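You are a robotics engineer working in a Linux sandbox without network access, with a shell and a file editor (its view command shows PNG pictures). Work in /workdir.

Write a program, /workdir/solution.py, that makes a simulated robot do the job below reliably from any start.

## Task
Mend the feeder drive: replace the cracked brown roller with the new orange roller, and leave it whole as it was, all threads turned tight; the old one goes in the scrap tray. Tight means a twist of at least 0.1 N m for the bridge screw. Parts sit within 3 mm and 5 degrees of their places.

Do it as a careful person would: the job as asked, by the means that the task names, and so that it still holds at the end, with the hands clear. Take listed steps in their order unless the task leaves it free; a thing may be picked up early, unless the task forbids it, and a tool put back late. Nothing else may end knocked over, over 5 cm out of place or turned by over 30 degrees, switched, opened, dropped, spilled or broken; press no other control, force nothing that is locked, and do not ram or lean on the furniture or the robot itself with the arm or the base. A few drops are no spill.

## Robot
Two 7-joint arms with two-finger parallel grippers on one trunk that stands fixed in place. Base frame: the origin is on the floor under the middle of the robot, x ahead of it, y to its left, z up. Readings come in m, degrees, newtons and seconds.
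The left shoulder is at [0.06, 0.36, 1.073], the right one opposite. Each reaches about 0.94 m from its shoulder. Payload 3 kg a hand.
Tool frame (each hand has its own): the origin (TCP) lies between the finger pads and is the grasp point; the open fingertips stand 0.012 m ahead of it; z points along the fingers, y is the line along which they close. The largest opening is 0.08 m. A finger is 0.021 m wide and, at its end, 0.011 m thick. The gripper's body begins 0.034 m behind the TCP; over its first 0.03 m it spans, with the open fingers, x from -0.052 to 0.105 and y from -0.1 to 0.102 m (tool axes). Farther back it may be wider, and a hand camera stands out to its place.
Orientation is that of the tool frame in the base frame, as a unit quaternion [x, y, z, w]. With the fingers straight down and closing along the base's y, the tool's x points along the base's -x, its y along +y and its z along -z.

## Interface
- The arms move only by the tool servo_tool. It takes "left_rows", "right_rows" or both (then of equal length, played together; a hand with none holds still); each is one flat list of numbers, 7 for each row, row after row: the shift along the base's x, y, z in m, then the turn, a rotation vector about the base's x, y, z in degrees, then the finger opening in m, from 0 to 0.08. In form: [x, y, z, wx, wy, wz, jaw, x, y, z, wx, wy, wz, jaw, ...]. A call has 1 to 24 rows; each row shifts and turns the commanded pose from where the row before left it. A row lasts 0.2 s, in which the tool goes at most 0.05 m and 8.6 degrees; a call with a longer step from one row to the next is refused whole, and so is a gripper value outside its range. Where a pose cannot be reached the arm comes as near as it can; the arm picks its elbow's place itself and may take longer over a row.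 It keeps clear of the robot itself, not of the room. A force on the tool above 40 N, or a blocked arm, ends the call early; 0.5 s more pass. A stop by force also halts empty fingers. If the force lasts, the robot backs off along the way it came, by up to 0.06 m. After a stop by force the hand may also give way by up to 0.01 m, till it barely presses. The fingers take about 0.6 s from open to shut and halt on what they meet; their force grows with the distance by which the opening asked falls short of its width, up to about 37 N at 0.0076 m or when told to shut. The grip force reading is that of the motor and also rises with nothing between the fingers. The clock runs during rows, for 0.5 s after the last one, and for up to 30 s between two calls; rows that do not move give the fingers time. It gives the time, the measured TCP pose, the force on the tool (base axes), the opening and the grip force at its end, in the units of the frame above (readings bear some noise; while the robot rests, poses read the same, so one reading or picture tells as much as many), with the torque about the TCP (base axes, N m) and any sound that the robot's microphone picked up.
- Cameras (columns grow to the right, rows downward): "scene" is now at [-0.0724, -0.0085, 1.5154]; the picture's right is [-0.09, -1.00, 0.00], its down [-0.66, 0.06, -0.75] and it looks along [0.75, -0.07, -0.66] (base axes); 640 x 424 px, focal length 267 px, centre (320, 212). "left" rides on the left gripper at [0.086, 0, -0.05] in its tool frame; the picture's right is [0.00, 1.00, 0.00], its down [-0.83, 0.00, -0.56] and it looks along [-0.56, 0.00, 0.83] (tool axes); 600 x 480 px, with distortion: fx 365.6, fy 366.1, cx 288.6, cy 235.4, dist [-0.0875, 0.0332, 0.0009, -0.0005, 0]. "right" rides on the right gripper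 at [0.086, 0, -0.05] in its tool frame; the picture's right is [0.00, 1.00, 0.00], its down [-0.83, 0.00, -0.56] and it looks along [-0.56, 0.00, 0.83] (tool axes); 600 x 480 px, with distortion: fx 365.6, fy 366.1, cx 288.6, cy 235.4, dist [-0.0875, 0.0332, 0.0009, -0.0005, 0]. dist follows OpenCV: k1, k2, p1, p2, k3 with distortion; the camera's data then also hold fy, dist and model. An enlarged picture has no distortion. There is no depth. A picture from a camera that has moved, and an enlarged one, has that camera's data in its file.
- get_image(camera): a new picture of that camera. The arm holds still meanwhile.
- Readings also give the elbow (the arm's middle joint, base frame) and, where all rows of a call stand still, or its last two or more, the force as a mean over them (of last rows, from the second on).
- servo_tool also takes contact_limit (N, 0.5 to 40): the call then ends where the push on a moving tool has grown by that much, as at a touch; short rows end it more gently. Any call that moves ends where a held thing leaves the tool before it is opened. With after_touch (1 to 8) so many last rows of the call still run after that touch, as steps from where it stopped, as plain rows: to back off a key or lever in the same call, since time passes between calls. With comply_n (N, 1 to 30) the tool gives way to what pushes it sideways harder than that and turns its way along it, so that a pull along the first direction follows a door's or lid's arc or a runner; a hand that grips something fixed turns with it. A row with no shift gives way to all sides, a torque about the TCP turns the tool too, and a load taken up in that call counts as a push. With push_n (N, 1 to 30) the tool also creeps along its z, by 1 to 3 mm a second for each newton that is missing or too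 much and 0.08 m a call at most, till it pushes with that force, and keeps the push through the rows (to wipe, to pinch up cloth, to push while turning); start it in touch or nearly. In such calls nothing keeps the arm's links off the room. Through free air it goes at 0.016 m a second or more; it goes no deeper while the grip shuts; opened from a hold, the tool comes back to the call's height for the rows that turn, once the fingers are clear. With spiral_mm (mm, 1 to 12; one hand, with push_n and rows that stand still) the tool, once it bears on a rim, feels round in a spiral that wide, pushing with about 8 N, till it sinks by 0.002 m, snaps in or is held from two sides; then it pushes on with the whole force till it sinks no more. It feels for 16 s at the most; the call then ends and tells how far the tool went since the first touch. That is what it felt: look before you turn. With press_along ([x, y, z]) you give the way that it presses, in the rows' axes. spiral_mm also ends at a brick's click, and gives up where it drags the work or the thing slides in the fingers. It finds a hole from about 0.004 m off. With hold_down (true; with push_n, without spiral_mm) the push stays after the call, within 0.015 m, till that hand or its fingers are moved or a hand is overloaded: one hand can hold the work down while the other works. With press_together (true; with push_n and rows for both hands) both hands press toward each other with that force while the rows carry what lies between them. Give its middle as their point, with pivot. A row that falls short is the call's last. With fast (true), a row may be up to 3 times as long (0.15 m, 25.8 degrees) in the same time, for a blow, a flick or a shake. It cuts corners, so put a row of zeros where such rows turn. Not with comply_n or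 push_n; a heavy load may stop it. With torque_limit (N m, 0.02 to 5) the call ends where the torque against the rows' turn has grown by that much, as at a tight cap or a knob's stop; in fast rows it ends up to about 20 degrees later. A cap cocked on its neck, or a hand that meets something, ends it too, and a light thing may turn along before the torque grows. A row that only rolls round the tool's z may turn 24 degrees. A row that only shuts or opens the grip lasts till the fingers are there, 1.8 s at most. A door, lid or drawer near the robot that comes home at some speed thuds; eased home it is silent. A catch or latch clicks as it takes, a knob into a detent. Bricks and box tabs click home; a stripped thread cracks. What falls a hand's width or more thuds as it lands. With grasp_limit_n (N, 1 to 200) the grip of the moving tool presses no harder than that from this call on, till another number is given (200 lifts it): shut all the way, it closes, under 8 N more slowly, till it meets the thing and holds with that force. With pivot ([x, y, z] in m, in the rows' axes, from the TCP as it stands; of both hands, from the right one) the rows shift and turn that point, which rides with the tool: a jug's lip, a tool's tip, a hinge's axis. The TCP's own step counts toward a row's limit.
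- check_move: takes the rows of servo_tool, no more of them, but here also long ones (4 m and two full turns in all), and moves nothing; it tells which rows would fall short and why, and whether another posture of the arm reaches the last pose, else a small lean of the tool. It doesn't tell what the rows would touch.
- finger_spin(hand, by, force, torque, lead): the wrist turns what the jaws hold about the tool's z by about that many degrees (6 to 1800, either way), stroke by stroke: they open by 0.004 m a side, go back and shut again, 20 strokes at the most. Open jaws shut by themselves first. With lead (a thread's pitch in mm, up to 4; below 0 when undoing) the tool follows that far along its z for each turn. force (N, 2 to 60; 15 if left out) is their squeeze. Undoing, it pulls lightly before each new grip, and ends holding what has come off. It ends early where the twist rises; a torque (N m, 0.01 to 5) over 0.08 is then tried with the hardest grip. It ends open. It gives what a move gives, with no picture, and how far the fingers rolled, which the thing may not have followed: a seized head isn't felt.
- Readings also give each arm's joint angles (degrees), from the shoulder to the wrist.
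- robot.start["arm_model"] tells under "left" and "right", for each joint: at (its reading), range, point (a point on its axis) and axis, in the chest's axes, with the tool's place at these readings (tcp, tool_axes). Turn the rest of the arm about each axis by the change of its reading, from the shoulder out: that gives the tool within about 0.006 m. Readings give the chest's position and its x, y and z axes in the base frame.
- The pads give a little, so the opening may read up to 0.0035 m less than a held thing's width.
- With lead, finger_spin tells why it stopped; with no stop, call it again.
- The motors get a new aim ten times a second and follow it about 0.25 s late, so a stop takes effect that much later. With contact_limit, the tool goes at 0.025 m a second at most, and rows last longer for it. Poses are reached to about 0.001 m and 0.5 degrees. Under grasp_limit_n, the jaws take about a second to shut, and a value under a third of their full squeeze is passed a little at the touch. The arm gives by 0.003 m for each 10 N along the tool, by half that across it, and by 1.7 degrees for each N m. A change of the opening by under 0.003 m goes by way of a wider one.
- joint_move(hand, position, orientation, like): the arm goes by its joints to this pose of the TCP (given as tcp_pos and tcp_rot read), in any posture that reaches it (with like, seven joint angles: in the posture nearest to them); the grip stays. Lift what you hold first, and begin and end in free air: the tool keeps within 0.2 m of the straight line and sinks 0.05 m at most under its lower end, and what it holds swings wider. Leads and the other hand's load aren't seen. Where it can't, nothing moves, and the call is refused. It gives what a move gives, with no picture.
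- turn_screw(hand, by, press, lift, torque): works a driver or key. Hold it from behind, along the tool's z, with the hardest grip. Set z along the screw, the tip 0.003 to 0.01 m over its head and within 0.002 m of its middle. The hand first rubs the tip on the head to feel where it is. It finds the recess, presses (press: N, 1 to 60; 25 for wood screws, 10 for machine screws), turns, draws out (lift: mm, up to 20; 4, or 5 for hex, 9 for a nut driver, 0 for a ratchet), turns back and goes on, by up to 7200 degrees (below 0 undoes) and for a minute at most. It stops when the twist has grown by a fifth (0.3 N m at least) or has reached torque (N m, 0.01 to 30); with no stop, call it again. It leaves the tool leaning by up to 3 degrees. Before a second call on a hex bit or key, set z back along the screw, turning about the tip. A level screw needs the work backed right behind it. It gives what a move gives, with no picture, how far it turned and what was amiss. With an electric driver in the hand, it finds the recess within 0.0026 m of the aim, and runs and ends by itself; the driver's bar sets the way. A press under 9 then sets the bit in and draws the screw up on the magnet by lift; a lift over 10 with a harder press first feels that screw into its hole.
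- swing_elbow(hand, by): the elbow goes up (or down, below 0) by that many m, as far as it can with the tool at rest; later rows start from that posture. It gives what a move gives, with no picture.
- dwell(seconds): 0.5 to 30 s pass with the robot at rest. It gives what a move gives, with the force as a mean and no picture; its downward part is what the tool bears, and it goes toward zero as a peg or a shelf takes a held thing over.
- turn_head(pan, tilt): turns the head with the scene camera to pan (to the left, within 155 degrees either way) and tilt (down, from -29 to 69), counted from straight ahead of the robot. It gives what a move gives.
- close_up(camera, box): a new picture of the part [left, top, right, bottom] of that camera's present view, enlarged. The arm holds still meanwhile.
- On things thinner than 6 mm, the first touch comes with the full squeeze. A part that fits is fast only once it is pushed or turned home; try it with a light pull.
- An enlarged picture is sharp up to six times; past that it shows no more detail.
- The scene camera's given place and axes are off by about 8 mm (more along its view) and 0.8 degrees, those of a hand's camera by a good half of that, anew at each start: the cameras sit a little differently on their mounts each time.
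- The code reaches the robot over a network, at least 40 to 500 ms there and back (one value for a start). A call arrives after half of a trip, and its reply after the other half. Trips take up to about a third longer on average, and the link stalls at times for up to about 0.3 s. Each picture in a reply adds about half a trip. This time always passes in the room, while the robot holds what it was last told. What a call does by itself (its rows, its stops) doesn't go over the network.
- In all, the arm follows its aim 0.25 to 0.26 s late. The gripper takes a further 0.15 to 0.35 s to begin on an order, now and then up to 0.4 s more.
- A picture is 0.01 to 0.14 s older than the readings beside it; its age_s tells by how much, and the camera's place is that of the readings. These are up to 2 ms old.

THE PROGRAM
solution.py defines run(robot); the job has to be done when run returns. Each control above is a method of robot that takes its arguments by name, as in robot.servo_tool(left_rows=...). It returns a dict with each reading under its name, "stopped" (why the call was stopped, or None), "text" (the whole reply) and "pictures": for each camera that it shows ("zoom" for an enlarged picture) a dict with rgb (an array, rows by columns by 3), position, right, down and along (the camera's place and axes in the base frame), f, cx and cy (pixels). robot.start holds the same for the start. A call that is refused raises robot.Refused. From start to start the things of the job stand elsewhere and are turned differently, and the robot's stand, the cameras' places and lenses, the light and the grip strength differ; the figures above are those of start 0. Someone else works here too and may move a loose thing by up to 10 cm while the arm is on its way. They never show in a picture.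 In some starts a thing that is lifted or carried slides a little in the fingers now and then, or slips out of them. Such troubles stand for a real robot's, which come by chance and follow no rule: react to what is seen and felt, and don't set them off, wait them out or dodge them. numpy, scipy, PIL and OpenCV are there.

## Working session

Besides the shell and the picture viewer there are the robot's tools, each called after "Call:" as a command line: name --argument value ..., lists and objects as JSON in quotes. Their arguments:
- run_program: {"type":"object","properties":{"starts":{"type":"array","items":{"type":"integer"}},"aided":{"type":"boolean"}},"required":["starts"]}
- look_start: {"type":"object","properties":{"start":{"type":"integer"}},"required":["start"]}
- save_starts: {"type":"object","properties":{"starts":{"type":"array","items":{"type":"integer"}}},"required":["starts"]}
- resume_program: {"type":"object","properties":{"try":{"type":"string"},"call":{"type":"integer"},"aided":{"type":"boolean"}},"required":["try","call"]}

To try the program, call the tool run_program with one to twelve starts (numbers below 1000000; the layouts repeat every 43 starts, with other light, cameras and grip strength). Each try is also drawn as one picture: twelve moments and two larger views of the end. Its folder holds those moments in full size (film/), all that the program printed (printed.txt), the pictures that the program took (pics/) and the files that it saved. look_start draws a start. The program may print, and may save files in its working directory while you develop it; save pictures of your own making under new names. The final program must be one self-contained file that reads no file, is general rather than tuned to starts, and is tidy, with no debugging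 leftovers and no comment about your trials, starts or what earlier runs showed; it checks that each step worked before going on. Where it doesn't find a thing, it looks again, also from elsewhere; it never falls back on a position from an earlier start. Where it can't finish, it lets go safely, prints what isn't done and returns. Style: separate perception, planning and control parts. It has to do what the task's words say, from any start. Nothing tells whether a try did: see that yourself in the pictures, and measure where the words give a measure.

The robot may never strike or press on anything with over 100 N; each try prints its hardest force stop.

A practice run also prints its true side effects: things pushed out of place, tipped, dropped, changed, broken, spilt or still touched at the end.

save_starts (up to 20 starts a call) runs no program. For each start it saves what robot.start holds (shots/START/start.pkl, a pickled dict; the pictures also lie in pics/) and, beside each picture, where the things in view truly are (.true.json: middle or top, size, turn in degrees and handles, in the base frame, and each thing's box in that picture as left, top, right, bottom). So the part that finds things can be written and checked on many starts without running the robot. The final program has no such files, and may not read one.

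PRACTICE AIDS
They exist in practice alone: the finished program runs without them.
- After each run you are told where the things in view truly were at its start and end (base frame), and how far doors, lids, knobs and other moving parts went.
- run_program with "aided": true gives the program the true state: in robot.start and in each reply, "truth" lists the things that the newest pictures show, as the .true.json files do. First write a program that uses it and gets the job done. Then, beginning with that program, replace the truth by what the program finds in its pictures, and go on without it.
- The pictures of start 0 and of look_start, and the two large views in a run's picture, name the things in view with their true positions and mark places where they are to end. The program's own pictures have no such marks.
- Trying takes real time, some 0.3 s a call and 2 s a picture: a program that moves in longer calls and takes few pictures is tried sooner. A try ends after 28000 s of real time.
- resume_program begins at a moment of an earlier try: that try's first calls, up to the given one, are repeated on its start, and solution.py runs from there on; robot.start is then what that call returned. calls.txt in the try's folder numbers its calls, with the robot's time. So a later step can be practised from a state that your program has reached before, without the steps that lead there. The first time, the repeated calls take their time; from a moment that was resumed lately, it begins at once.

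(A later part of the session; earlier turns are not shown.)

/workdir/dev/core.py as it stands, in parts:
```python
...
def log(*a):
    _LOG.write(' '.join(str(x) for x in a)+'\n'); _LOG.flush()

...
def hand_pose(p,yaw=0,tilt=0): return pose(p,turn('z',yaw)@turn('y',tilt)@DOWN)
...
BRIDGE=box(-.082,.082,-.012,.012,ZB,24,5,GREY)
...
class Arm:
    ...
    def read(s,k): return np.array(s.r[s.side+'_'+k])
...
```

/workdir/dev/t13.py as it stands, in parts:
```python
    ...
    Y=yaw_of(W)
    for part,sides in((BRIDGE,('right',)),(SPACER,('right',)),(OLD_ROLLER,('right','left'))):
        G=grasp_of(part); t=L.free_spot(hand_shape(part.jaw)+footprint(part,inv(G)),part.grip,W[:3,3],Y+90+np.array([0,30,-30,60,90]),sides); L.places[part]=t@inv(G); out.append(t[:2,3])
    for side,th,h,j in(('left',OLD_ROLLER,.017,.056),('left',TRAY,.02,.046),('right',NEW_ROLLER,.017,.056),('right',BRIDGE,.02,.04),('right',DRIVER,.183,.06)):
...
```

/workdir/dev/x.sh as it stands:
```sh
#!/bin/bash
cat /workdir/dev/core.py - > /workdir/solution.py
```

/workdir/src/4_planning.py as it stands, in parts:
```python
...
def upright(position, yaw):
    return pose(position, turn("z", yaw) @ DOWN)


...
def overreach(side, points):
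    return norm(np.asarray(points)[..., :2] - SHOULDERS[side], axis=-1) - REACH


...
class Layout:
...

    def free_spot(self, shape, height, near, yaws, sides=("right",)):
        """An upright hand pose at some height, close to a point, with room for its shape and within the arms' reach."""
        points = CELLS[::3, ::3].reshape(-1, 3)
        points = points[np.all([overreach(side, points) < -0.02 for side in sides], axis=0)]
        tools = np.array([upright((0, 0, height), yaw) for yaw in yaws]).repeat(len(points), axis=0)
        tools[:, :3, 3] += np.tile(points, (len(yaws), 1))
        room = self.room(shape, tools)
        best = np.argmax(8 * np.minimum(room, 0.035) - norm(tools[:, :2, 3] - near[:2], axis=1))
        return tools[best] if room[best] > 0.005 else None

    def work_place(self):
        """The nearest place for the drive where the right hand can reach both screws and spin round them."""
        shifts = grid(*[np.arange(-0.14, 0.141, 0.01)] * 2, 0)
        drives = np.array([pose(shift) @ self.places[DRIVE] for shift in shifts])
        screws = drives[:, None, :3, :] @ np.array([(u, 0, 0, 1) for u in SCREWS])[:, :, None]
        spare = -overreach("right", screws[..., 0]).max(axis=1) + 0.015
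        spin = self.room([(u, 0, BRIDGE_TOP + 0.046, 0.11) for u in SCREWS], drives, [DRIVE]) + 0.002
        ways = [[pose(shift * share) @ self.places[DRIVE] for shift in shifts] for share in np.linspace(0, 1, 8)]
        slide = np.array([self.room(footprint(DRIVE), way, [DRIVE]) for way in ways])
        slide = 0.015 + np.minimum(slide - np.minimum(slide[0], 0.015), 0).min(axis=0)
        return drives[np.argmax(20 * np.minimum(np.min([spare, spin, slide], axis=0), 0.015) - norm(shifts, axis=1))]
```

View /workdir/m.png

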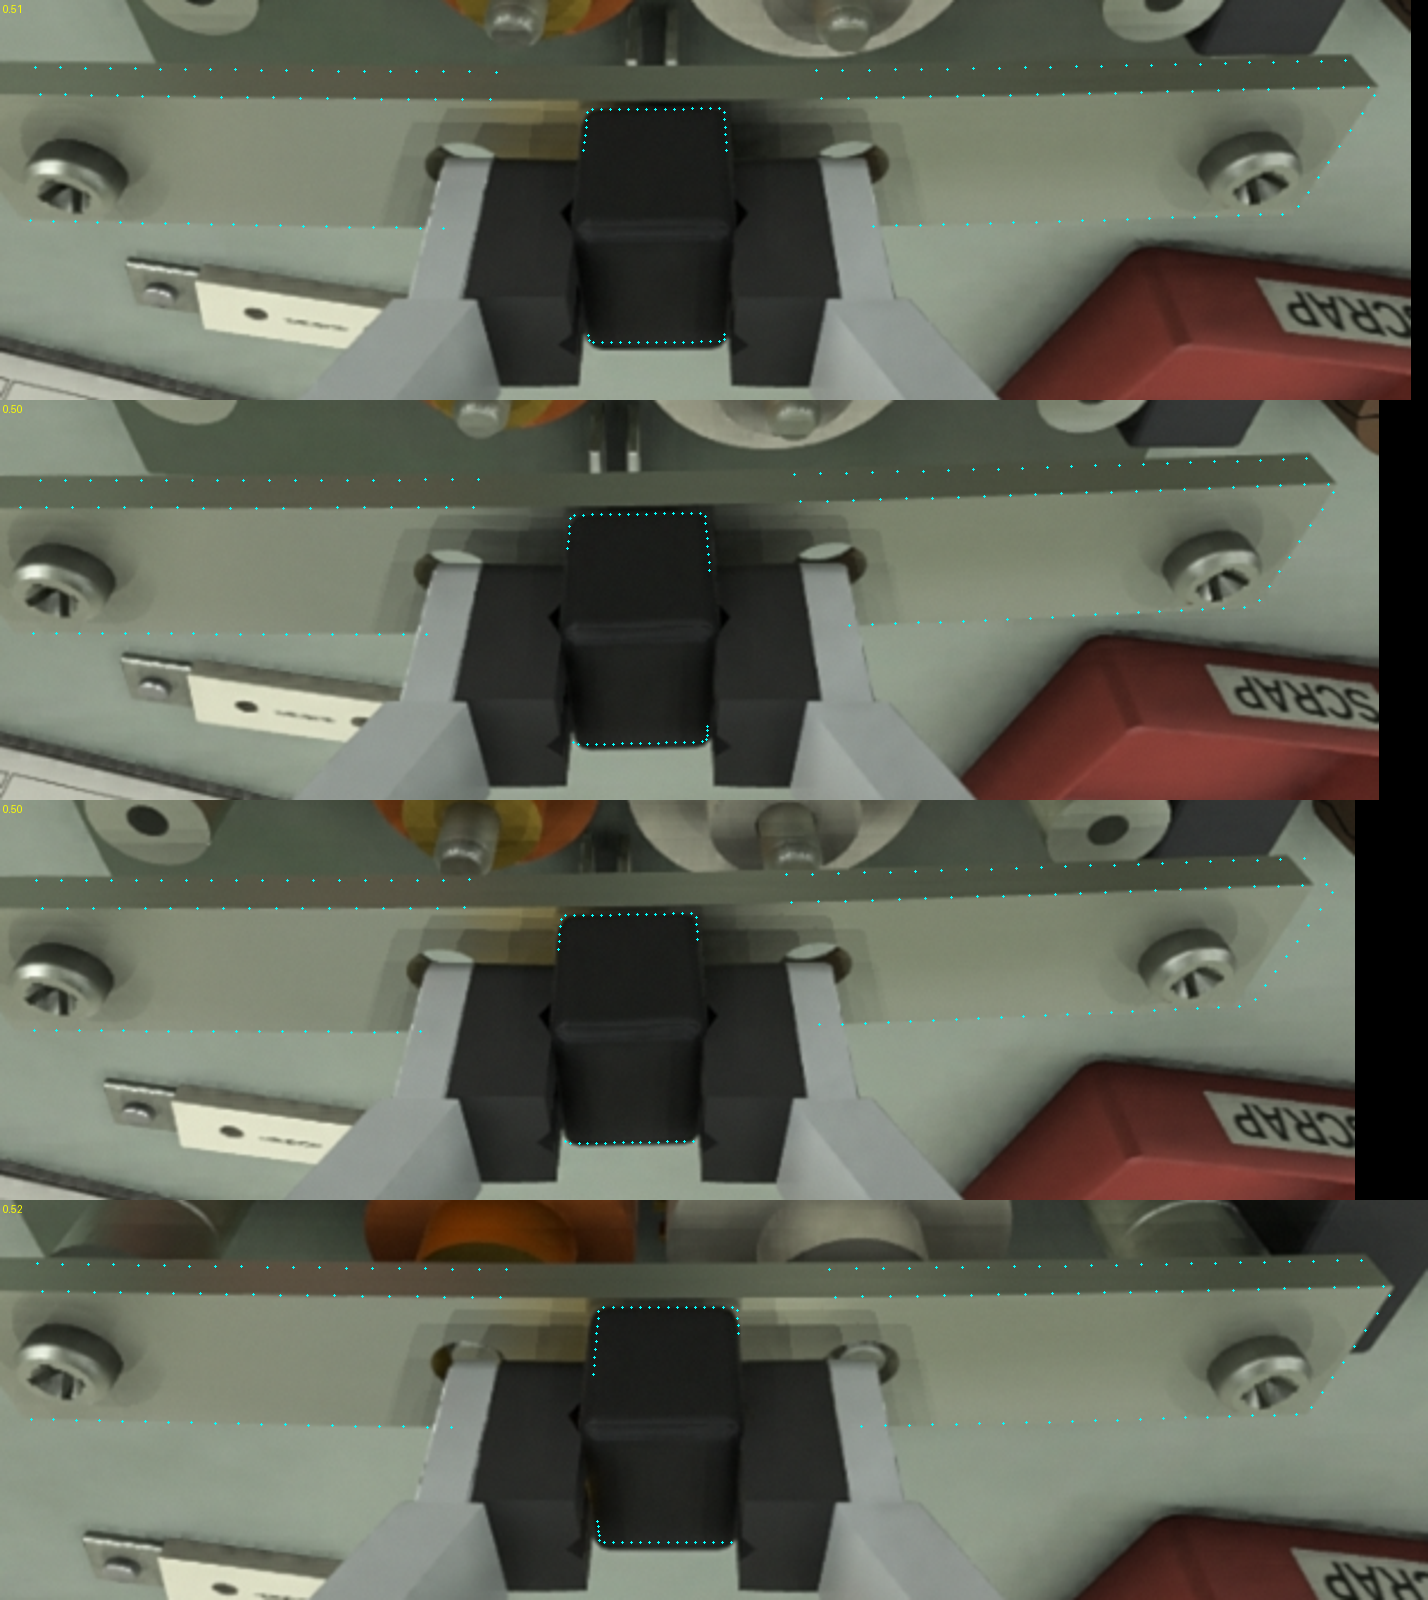

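```bash
cd /workdir && python3 - <<'EOF'
s=open('src/4_planning.py').read()
a=s.index("    def free_spot"); b=s.index("    def work_place")
s=s[:a]+'''    def free_spot(self, shape, height, near, yaws, shared=False):
        """An upright pose of the right hand, close to a point, with room for its shape; if shared, in the left's reach too."""
        points = CELLS[::3, ::3].reshape(-1, 3)
        points = points[(overreach("right", points) < 0) & ((overreach("left", points) < 0.05) | (not shared))]
        tools = np.array([upright((0, 0, height), yaw) for yaw in yaws]).repeat(len(points), axis=0)
        tools[:, :3, 3] += np.tile(points, (len(yaws), 1))
        room = self.room(shape, tools)
        best = np.argmax(8 * np.minimum(room, 0.035) - norm(tools[:, :2, 3] - near[:2], axis=1))
        return tools[best] if room[best] > 0.005 else None

'''+s[b:]
open('src/4_planning.py','w').write(s)
s=open('dev/t13.py').read()
s=s.replace("(BRIDGE,('right',)),(SPACER,('right',)),(OLD_ROLLER,('right','left'))","(BRIDGE,False),(SPACER,False),(OLD_ROLLER,True)").replace("part.grip,W[:3,3],","part.grip,W[:3,3]+(0,0 if sides else -.25,0),")
open('dev/t13.py','w').write(s)
EOF
python3 dev/t13.py
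```

```text
0 [-0.08  0.01] over -0.001 spin 0.022 [ 0.75  -0.485] [ 0.675 -0.32 ] [0.66 0.07] cra -15/0 scr -15/6 new 45/0 bri 84/0 scr 15/0 0.4s
1 [-0.02 -0.09] over 0.001 spin 0.062 [ 0.705 -0.365] [ 0.66 -0.41] [ 0.66  -0.005] cra -30/0 scr 0/12 new 135/0 bri 40/0 scr 15/3 0.5s
2 [-0.03 -0.02] over -0.003 spin 0.111 [ 0.645 -0.17 ] [ 0.645 -0.35 ] [ 0.585 -0.02 ] cra 0/0 scr -15/0 new 15/0 bri 40/0 scr 15/0 0.4s
3 [-0.02 -0.02] over -0.004 spin 0.095 [ 0.645 -0.215] [ 0.72 -0.14] [ 0.63 -0.08] cra 45/0 scr -15/0 new -45/0 bri 24/0 scr 15/0 0.5s
4 [0. 0.] over -0.050 spin 0.071 [ 0.66 -0.29] [ 0.615 -0.23 ] [ 0.57  -0.065] cra 0/0 scr -15/0 new 15/0 bri 96/0 scr 15/0 0.6s
5 [0. 0.] over -0.030 spin 0.122 [ 0.645 -0.215] [ 0.6   -0.305] [ 0.57 -0.05] cra 0/0 scr -15/0 new -30/0 bri 194/0 scr 15/0 0.7s
6 [0.   0.01] over -0.018 spin 0.017 [ 0.72 -0.44] [ 0.66 -0.47] [0.69  0.055] cra -30/0 scr -15/12 new 15/0 bri 16/0 scr 15/0 0.4s
7 [0. 0.] over -0.046 spin 0.080 [ 0.615 -0.29 ] [ 0.63  -0.185] [ 0.585 -0.08 ] cra 15/0 scr -15/0 new 0/0 bri 22/0 scr 15/0 0.6s
8 [-0.06 -0.05] over -0.002 spin 0.057 [ 0.705 -0.335] [ 0.675 -0.395] [ 0.615 -0.005] cra 0/0 scr -15/8 new 45/0 bri 58/0 scr 15/3 0.5s
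9 [0. 0.] over -0.007 spin 0.109 [ 0.705 -0.32 ] [ 0.705 -0.455] [ 0.63  -0.125] cra 0/0 scr -15/8 new 15/0 bri -24/0 scr 15/3 0.6s
```

View /workdir/m.png

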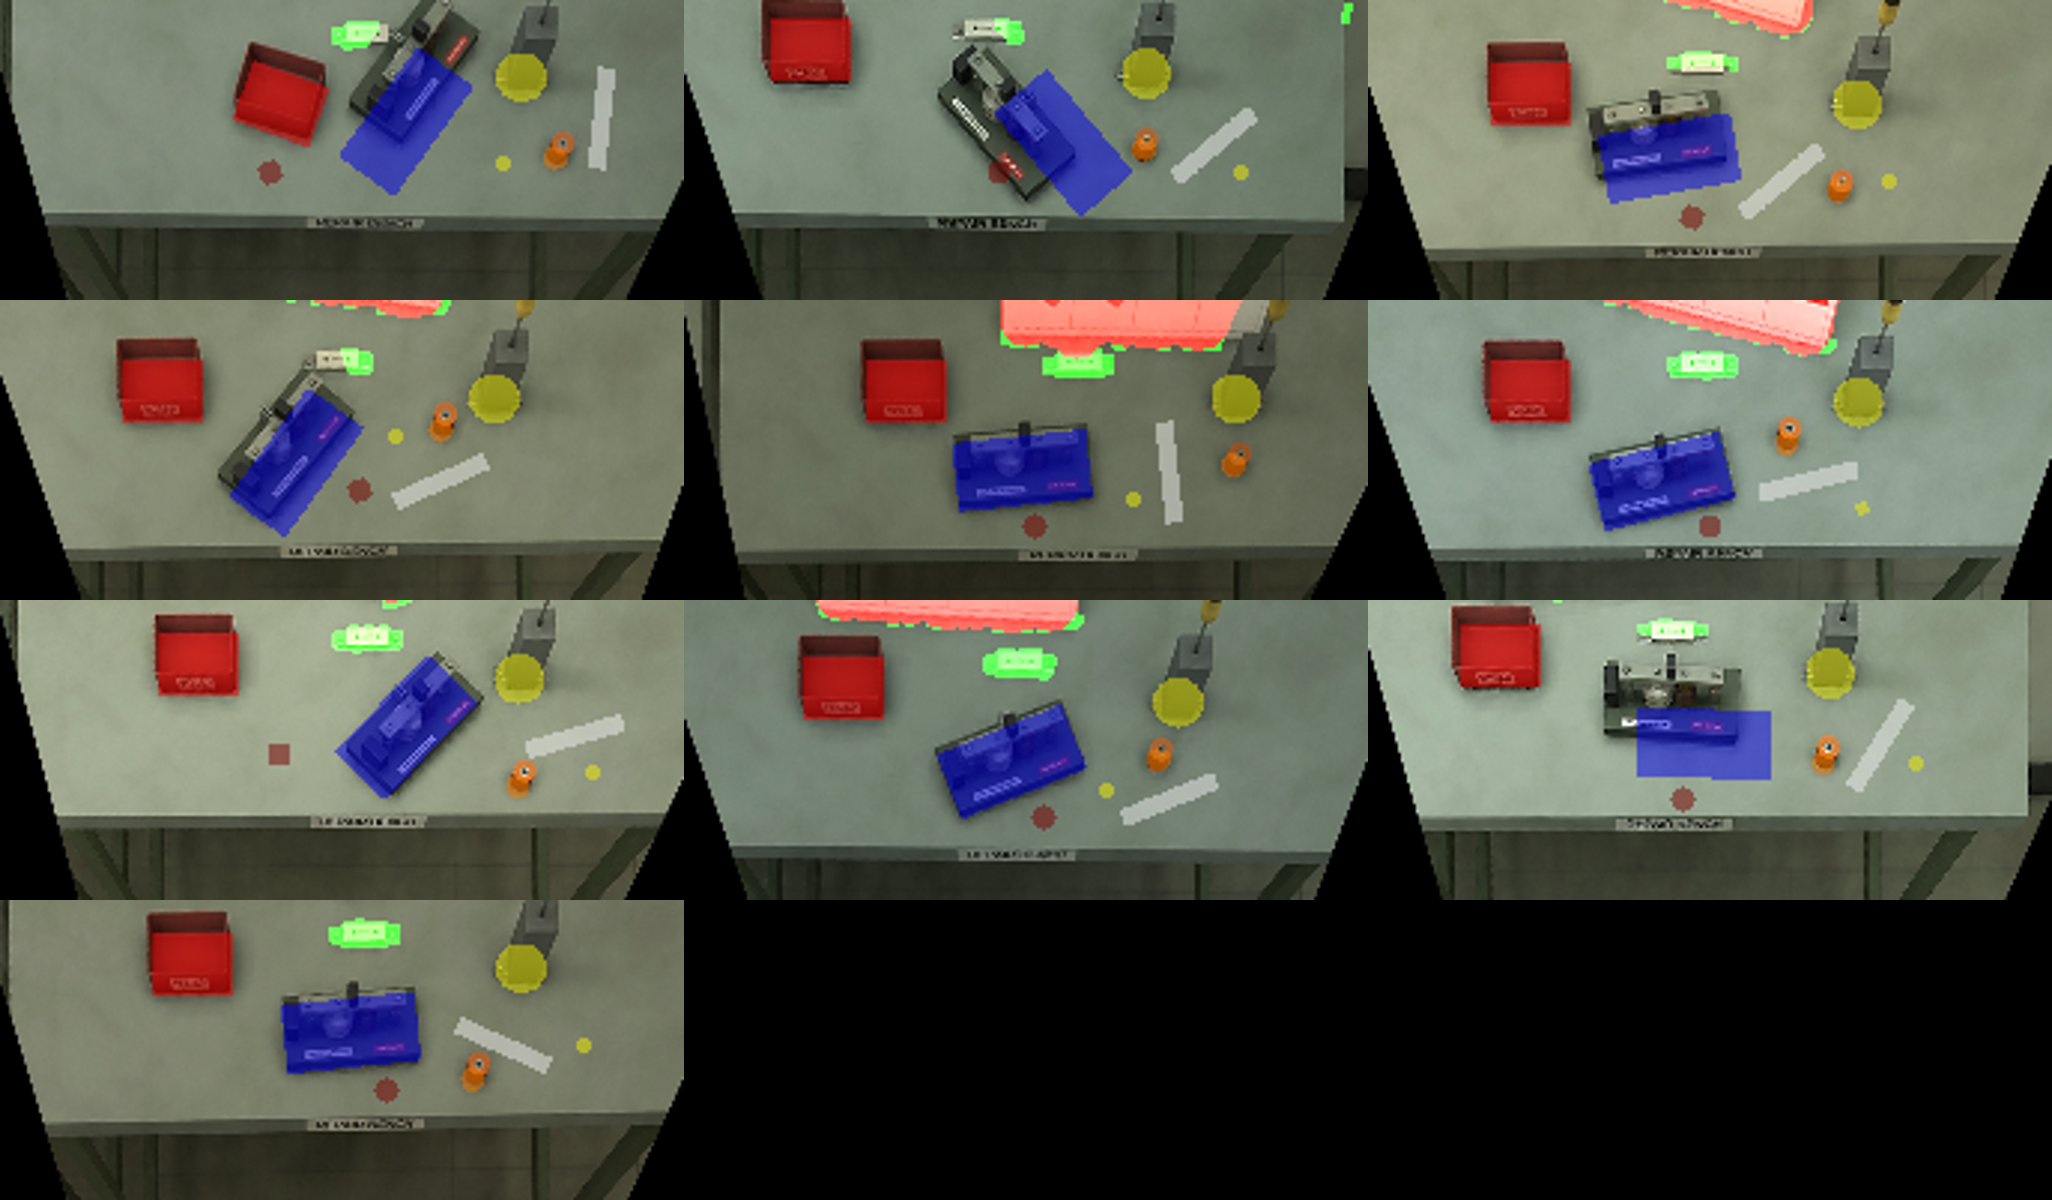

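```bash
cd /workdir && dev/x.sh <<'EOF'
def run(robot):
    R=Arm(robot,'right'); log([ (j.get('at'),j.get('range')) for j in robot.start['arm_model']['right']['joints']] if isinstance(robot.start['arm_model']['right'],dict) and 'joints' in robot.start['arm_model']['right'] else robot.start['arm_model']['right'])
    for z in(.757,.80,.86,.92,.97,1.02,1.06):
        for yaw in(0,150):
            lo,hi=.72,.86
            for k in range(5):
                d=(lo+hi)/2; T=hand_pose([.06+d*.98,-.36+d*.199,z],yaw)
                dp=T[:3,3]-R.at; r=robot.check_move(right_rows=[0,0,0,0,0,yaw,.08,*dp.tolist(),0,0,0,.08])
                if k==0 and z==.757: log(r['text'])
                if 'short' in r['text'] and 'no row' not in r['text'].lower() and 'none' not in r['text'].lower(): hi=d
                else: lo=d
            log(z,yaw,round(lo,3))
    log(r['text'])
EOF
```

```text
(no output)
```

Call:
run_program --starts '[8]' --aided true

```text
start 8: the program ran to its end; ended at 22 s after 70 calls; force stops 0; side effects: none; picture: runs/030_start8/film.png
truly, at the start (base frame, m): feeder drive base middle [0.768, 0.011, 0.767], turned -93.0 degrees; tape sprocket middle [0.769, 0.034, 0.772], turned -93.0 degrees; new orange roller middle [0.687, -0.245, 0.749], turned -51.0 degrees; brass spacer middle [0.767, -0.011, 0.781], turned -93.0 degrees; steel bridge middle [0.768, 0.011, 0.797], turned -93.0 degrees; bridge screw middle [0.772, 0.081, 0.789], turned -93.0 degrees; bridge screw middle [0.764, -0.059, 0.789], turned -93.0 degrees; cracked brown roller middle [0.767, -0.011, 0.768], turned -93.0 degrees; scrap top [0.85, 0.3, 0.744], turned -90.0 degrees; cross screwdriver middle [0.832, -0.255, 0.846], turned -107.0 degrees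; scrap tray middle [0.85, 0.3, 0.755], turned -90.0 degrees
truly, at the end (base frame, m): feeder drive base middle [0.768, 0.011, 0.767], turned -93.0 degrees; tape sprocket middle [0.769, 0.034, 0.772], turned -93.0 degrees; new orange roller middle [0.687, -0.245, 0.749], turned -51.0 degrees; brass spacer middle [0.767, -0.011, 0.781], turned -93.0 degrees; steel bridge middle [0.768, 0.011, 0.797], turned -93.0 degrees; bridge screw middle [0.772, 0.081, 0.789], turned -93.0 degrees; bridge screw middle [0.764, -0.059, 0.789], turned -93.0 degrees; cracked brown roller middle [0.767, -0.011, 0.768], turned -93.0 degrees; scrap top [0.85, 0.3, 0.744], turned -90.0 degrees; cross screwdriver middle [0.832, -0.255, 0.846], turned -107.0 degrees; scrap tray middle [0.85, 0.3, 0.755], turned -90.0 degrees
```

```bash
cd /workdir && cut -c1-900 $(ls -d runs/* | tail -1)/log.txt
```

```text
{'at': [10.67, 10.13, 5.34, 116.34, -1.16, 53.58, 16.62], 'range': [[-164.0, 164.0], [-99.0, 99.0], [-164.0, 164.0], [6.0, 174.0], [-164.0, 164.0], [-33.0, 179.0], [-209.0, 119.0]], 'point': [[0.06, -0.36, 0.0], [0.06, -0.36, 0.0], [0.1146, -0.3497, 0.3111], [0.1926, -0.3272, 0.2966], [0.5362, -0.2264, 0.1351], [0.5362, -0.2264, 0.1351], [0.6205, -0.2013, 0.0281]], 'axis': [[0.0, 0.0, 1.0], [-0.1851, 0.9827, 0.0], [0.1728, 0.0325, 0.9844], [-0.2744, 0.9615, 0.0164], [0.7711, 0.2301, -0.5936], [-0.286, 0.9582, 0.0], [0.0001, 0.0001, -1.0]], 'slides': [False, False, False, False, False, False, False], 'tcp': [0.6205, -0.2013, -0.0719], 'tool_axes': [[-1.0, 0.0001, -0.0001], [0.0001, 1.0, 0.0001], [0.0001, 0.0001, -1.0]]}
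every row is in reach
0.757 0 0.799
every row is in reach
0.757 150 0.799
0.8 0 0.803
0.8 150 0.807
0.86 0 0.807
0.86 150 0.807
0.92 0 0.803
0.92 150 0.807
0.97 0 0.799
0.97 150 0.803
1.02 0 0.79
1.02 150 0.794
1.06 0 0.777
1.06 150 0.781
right hand would fall short: row 2 (row 2: the arm is stretched; short by 0.004 m and 0.0 degrees; no clear posture reaches the last pose from here; it does with the tool turned by [4.0, -14.0, 0.0] degrees about the base axes)
```

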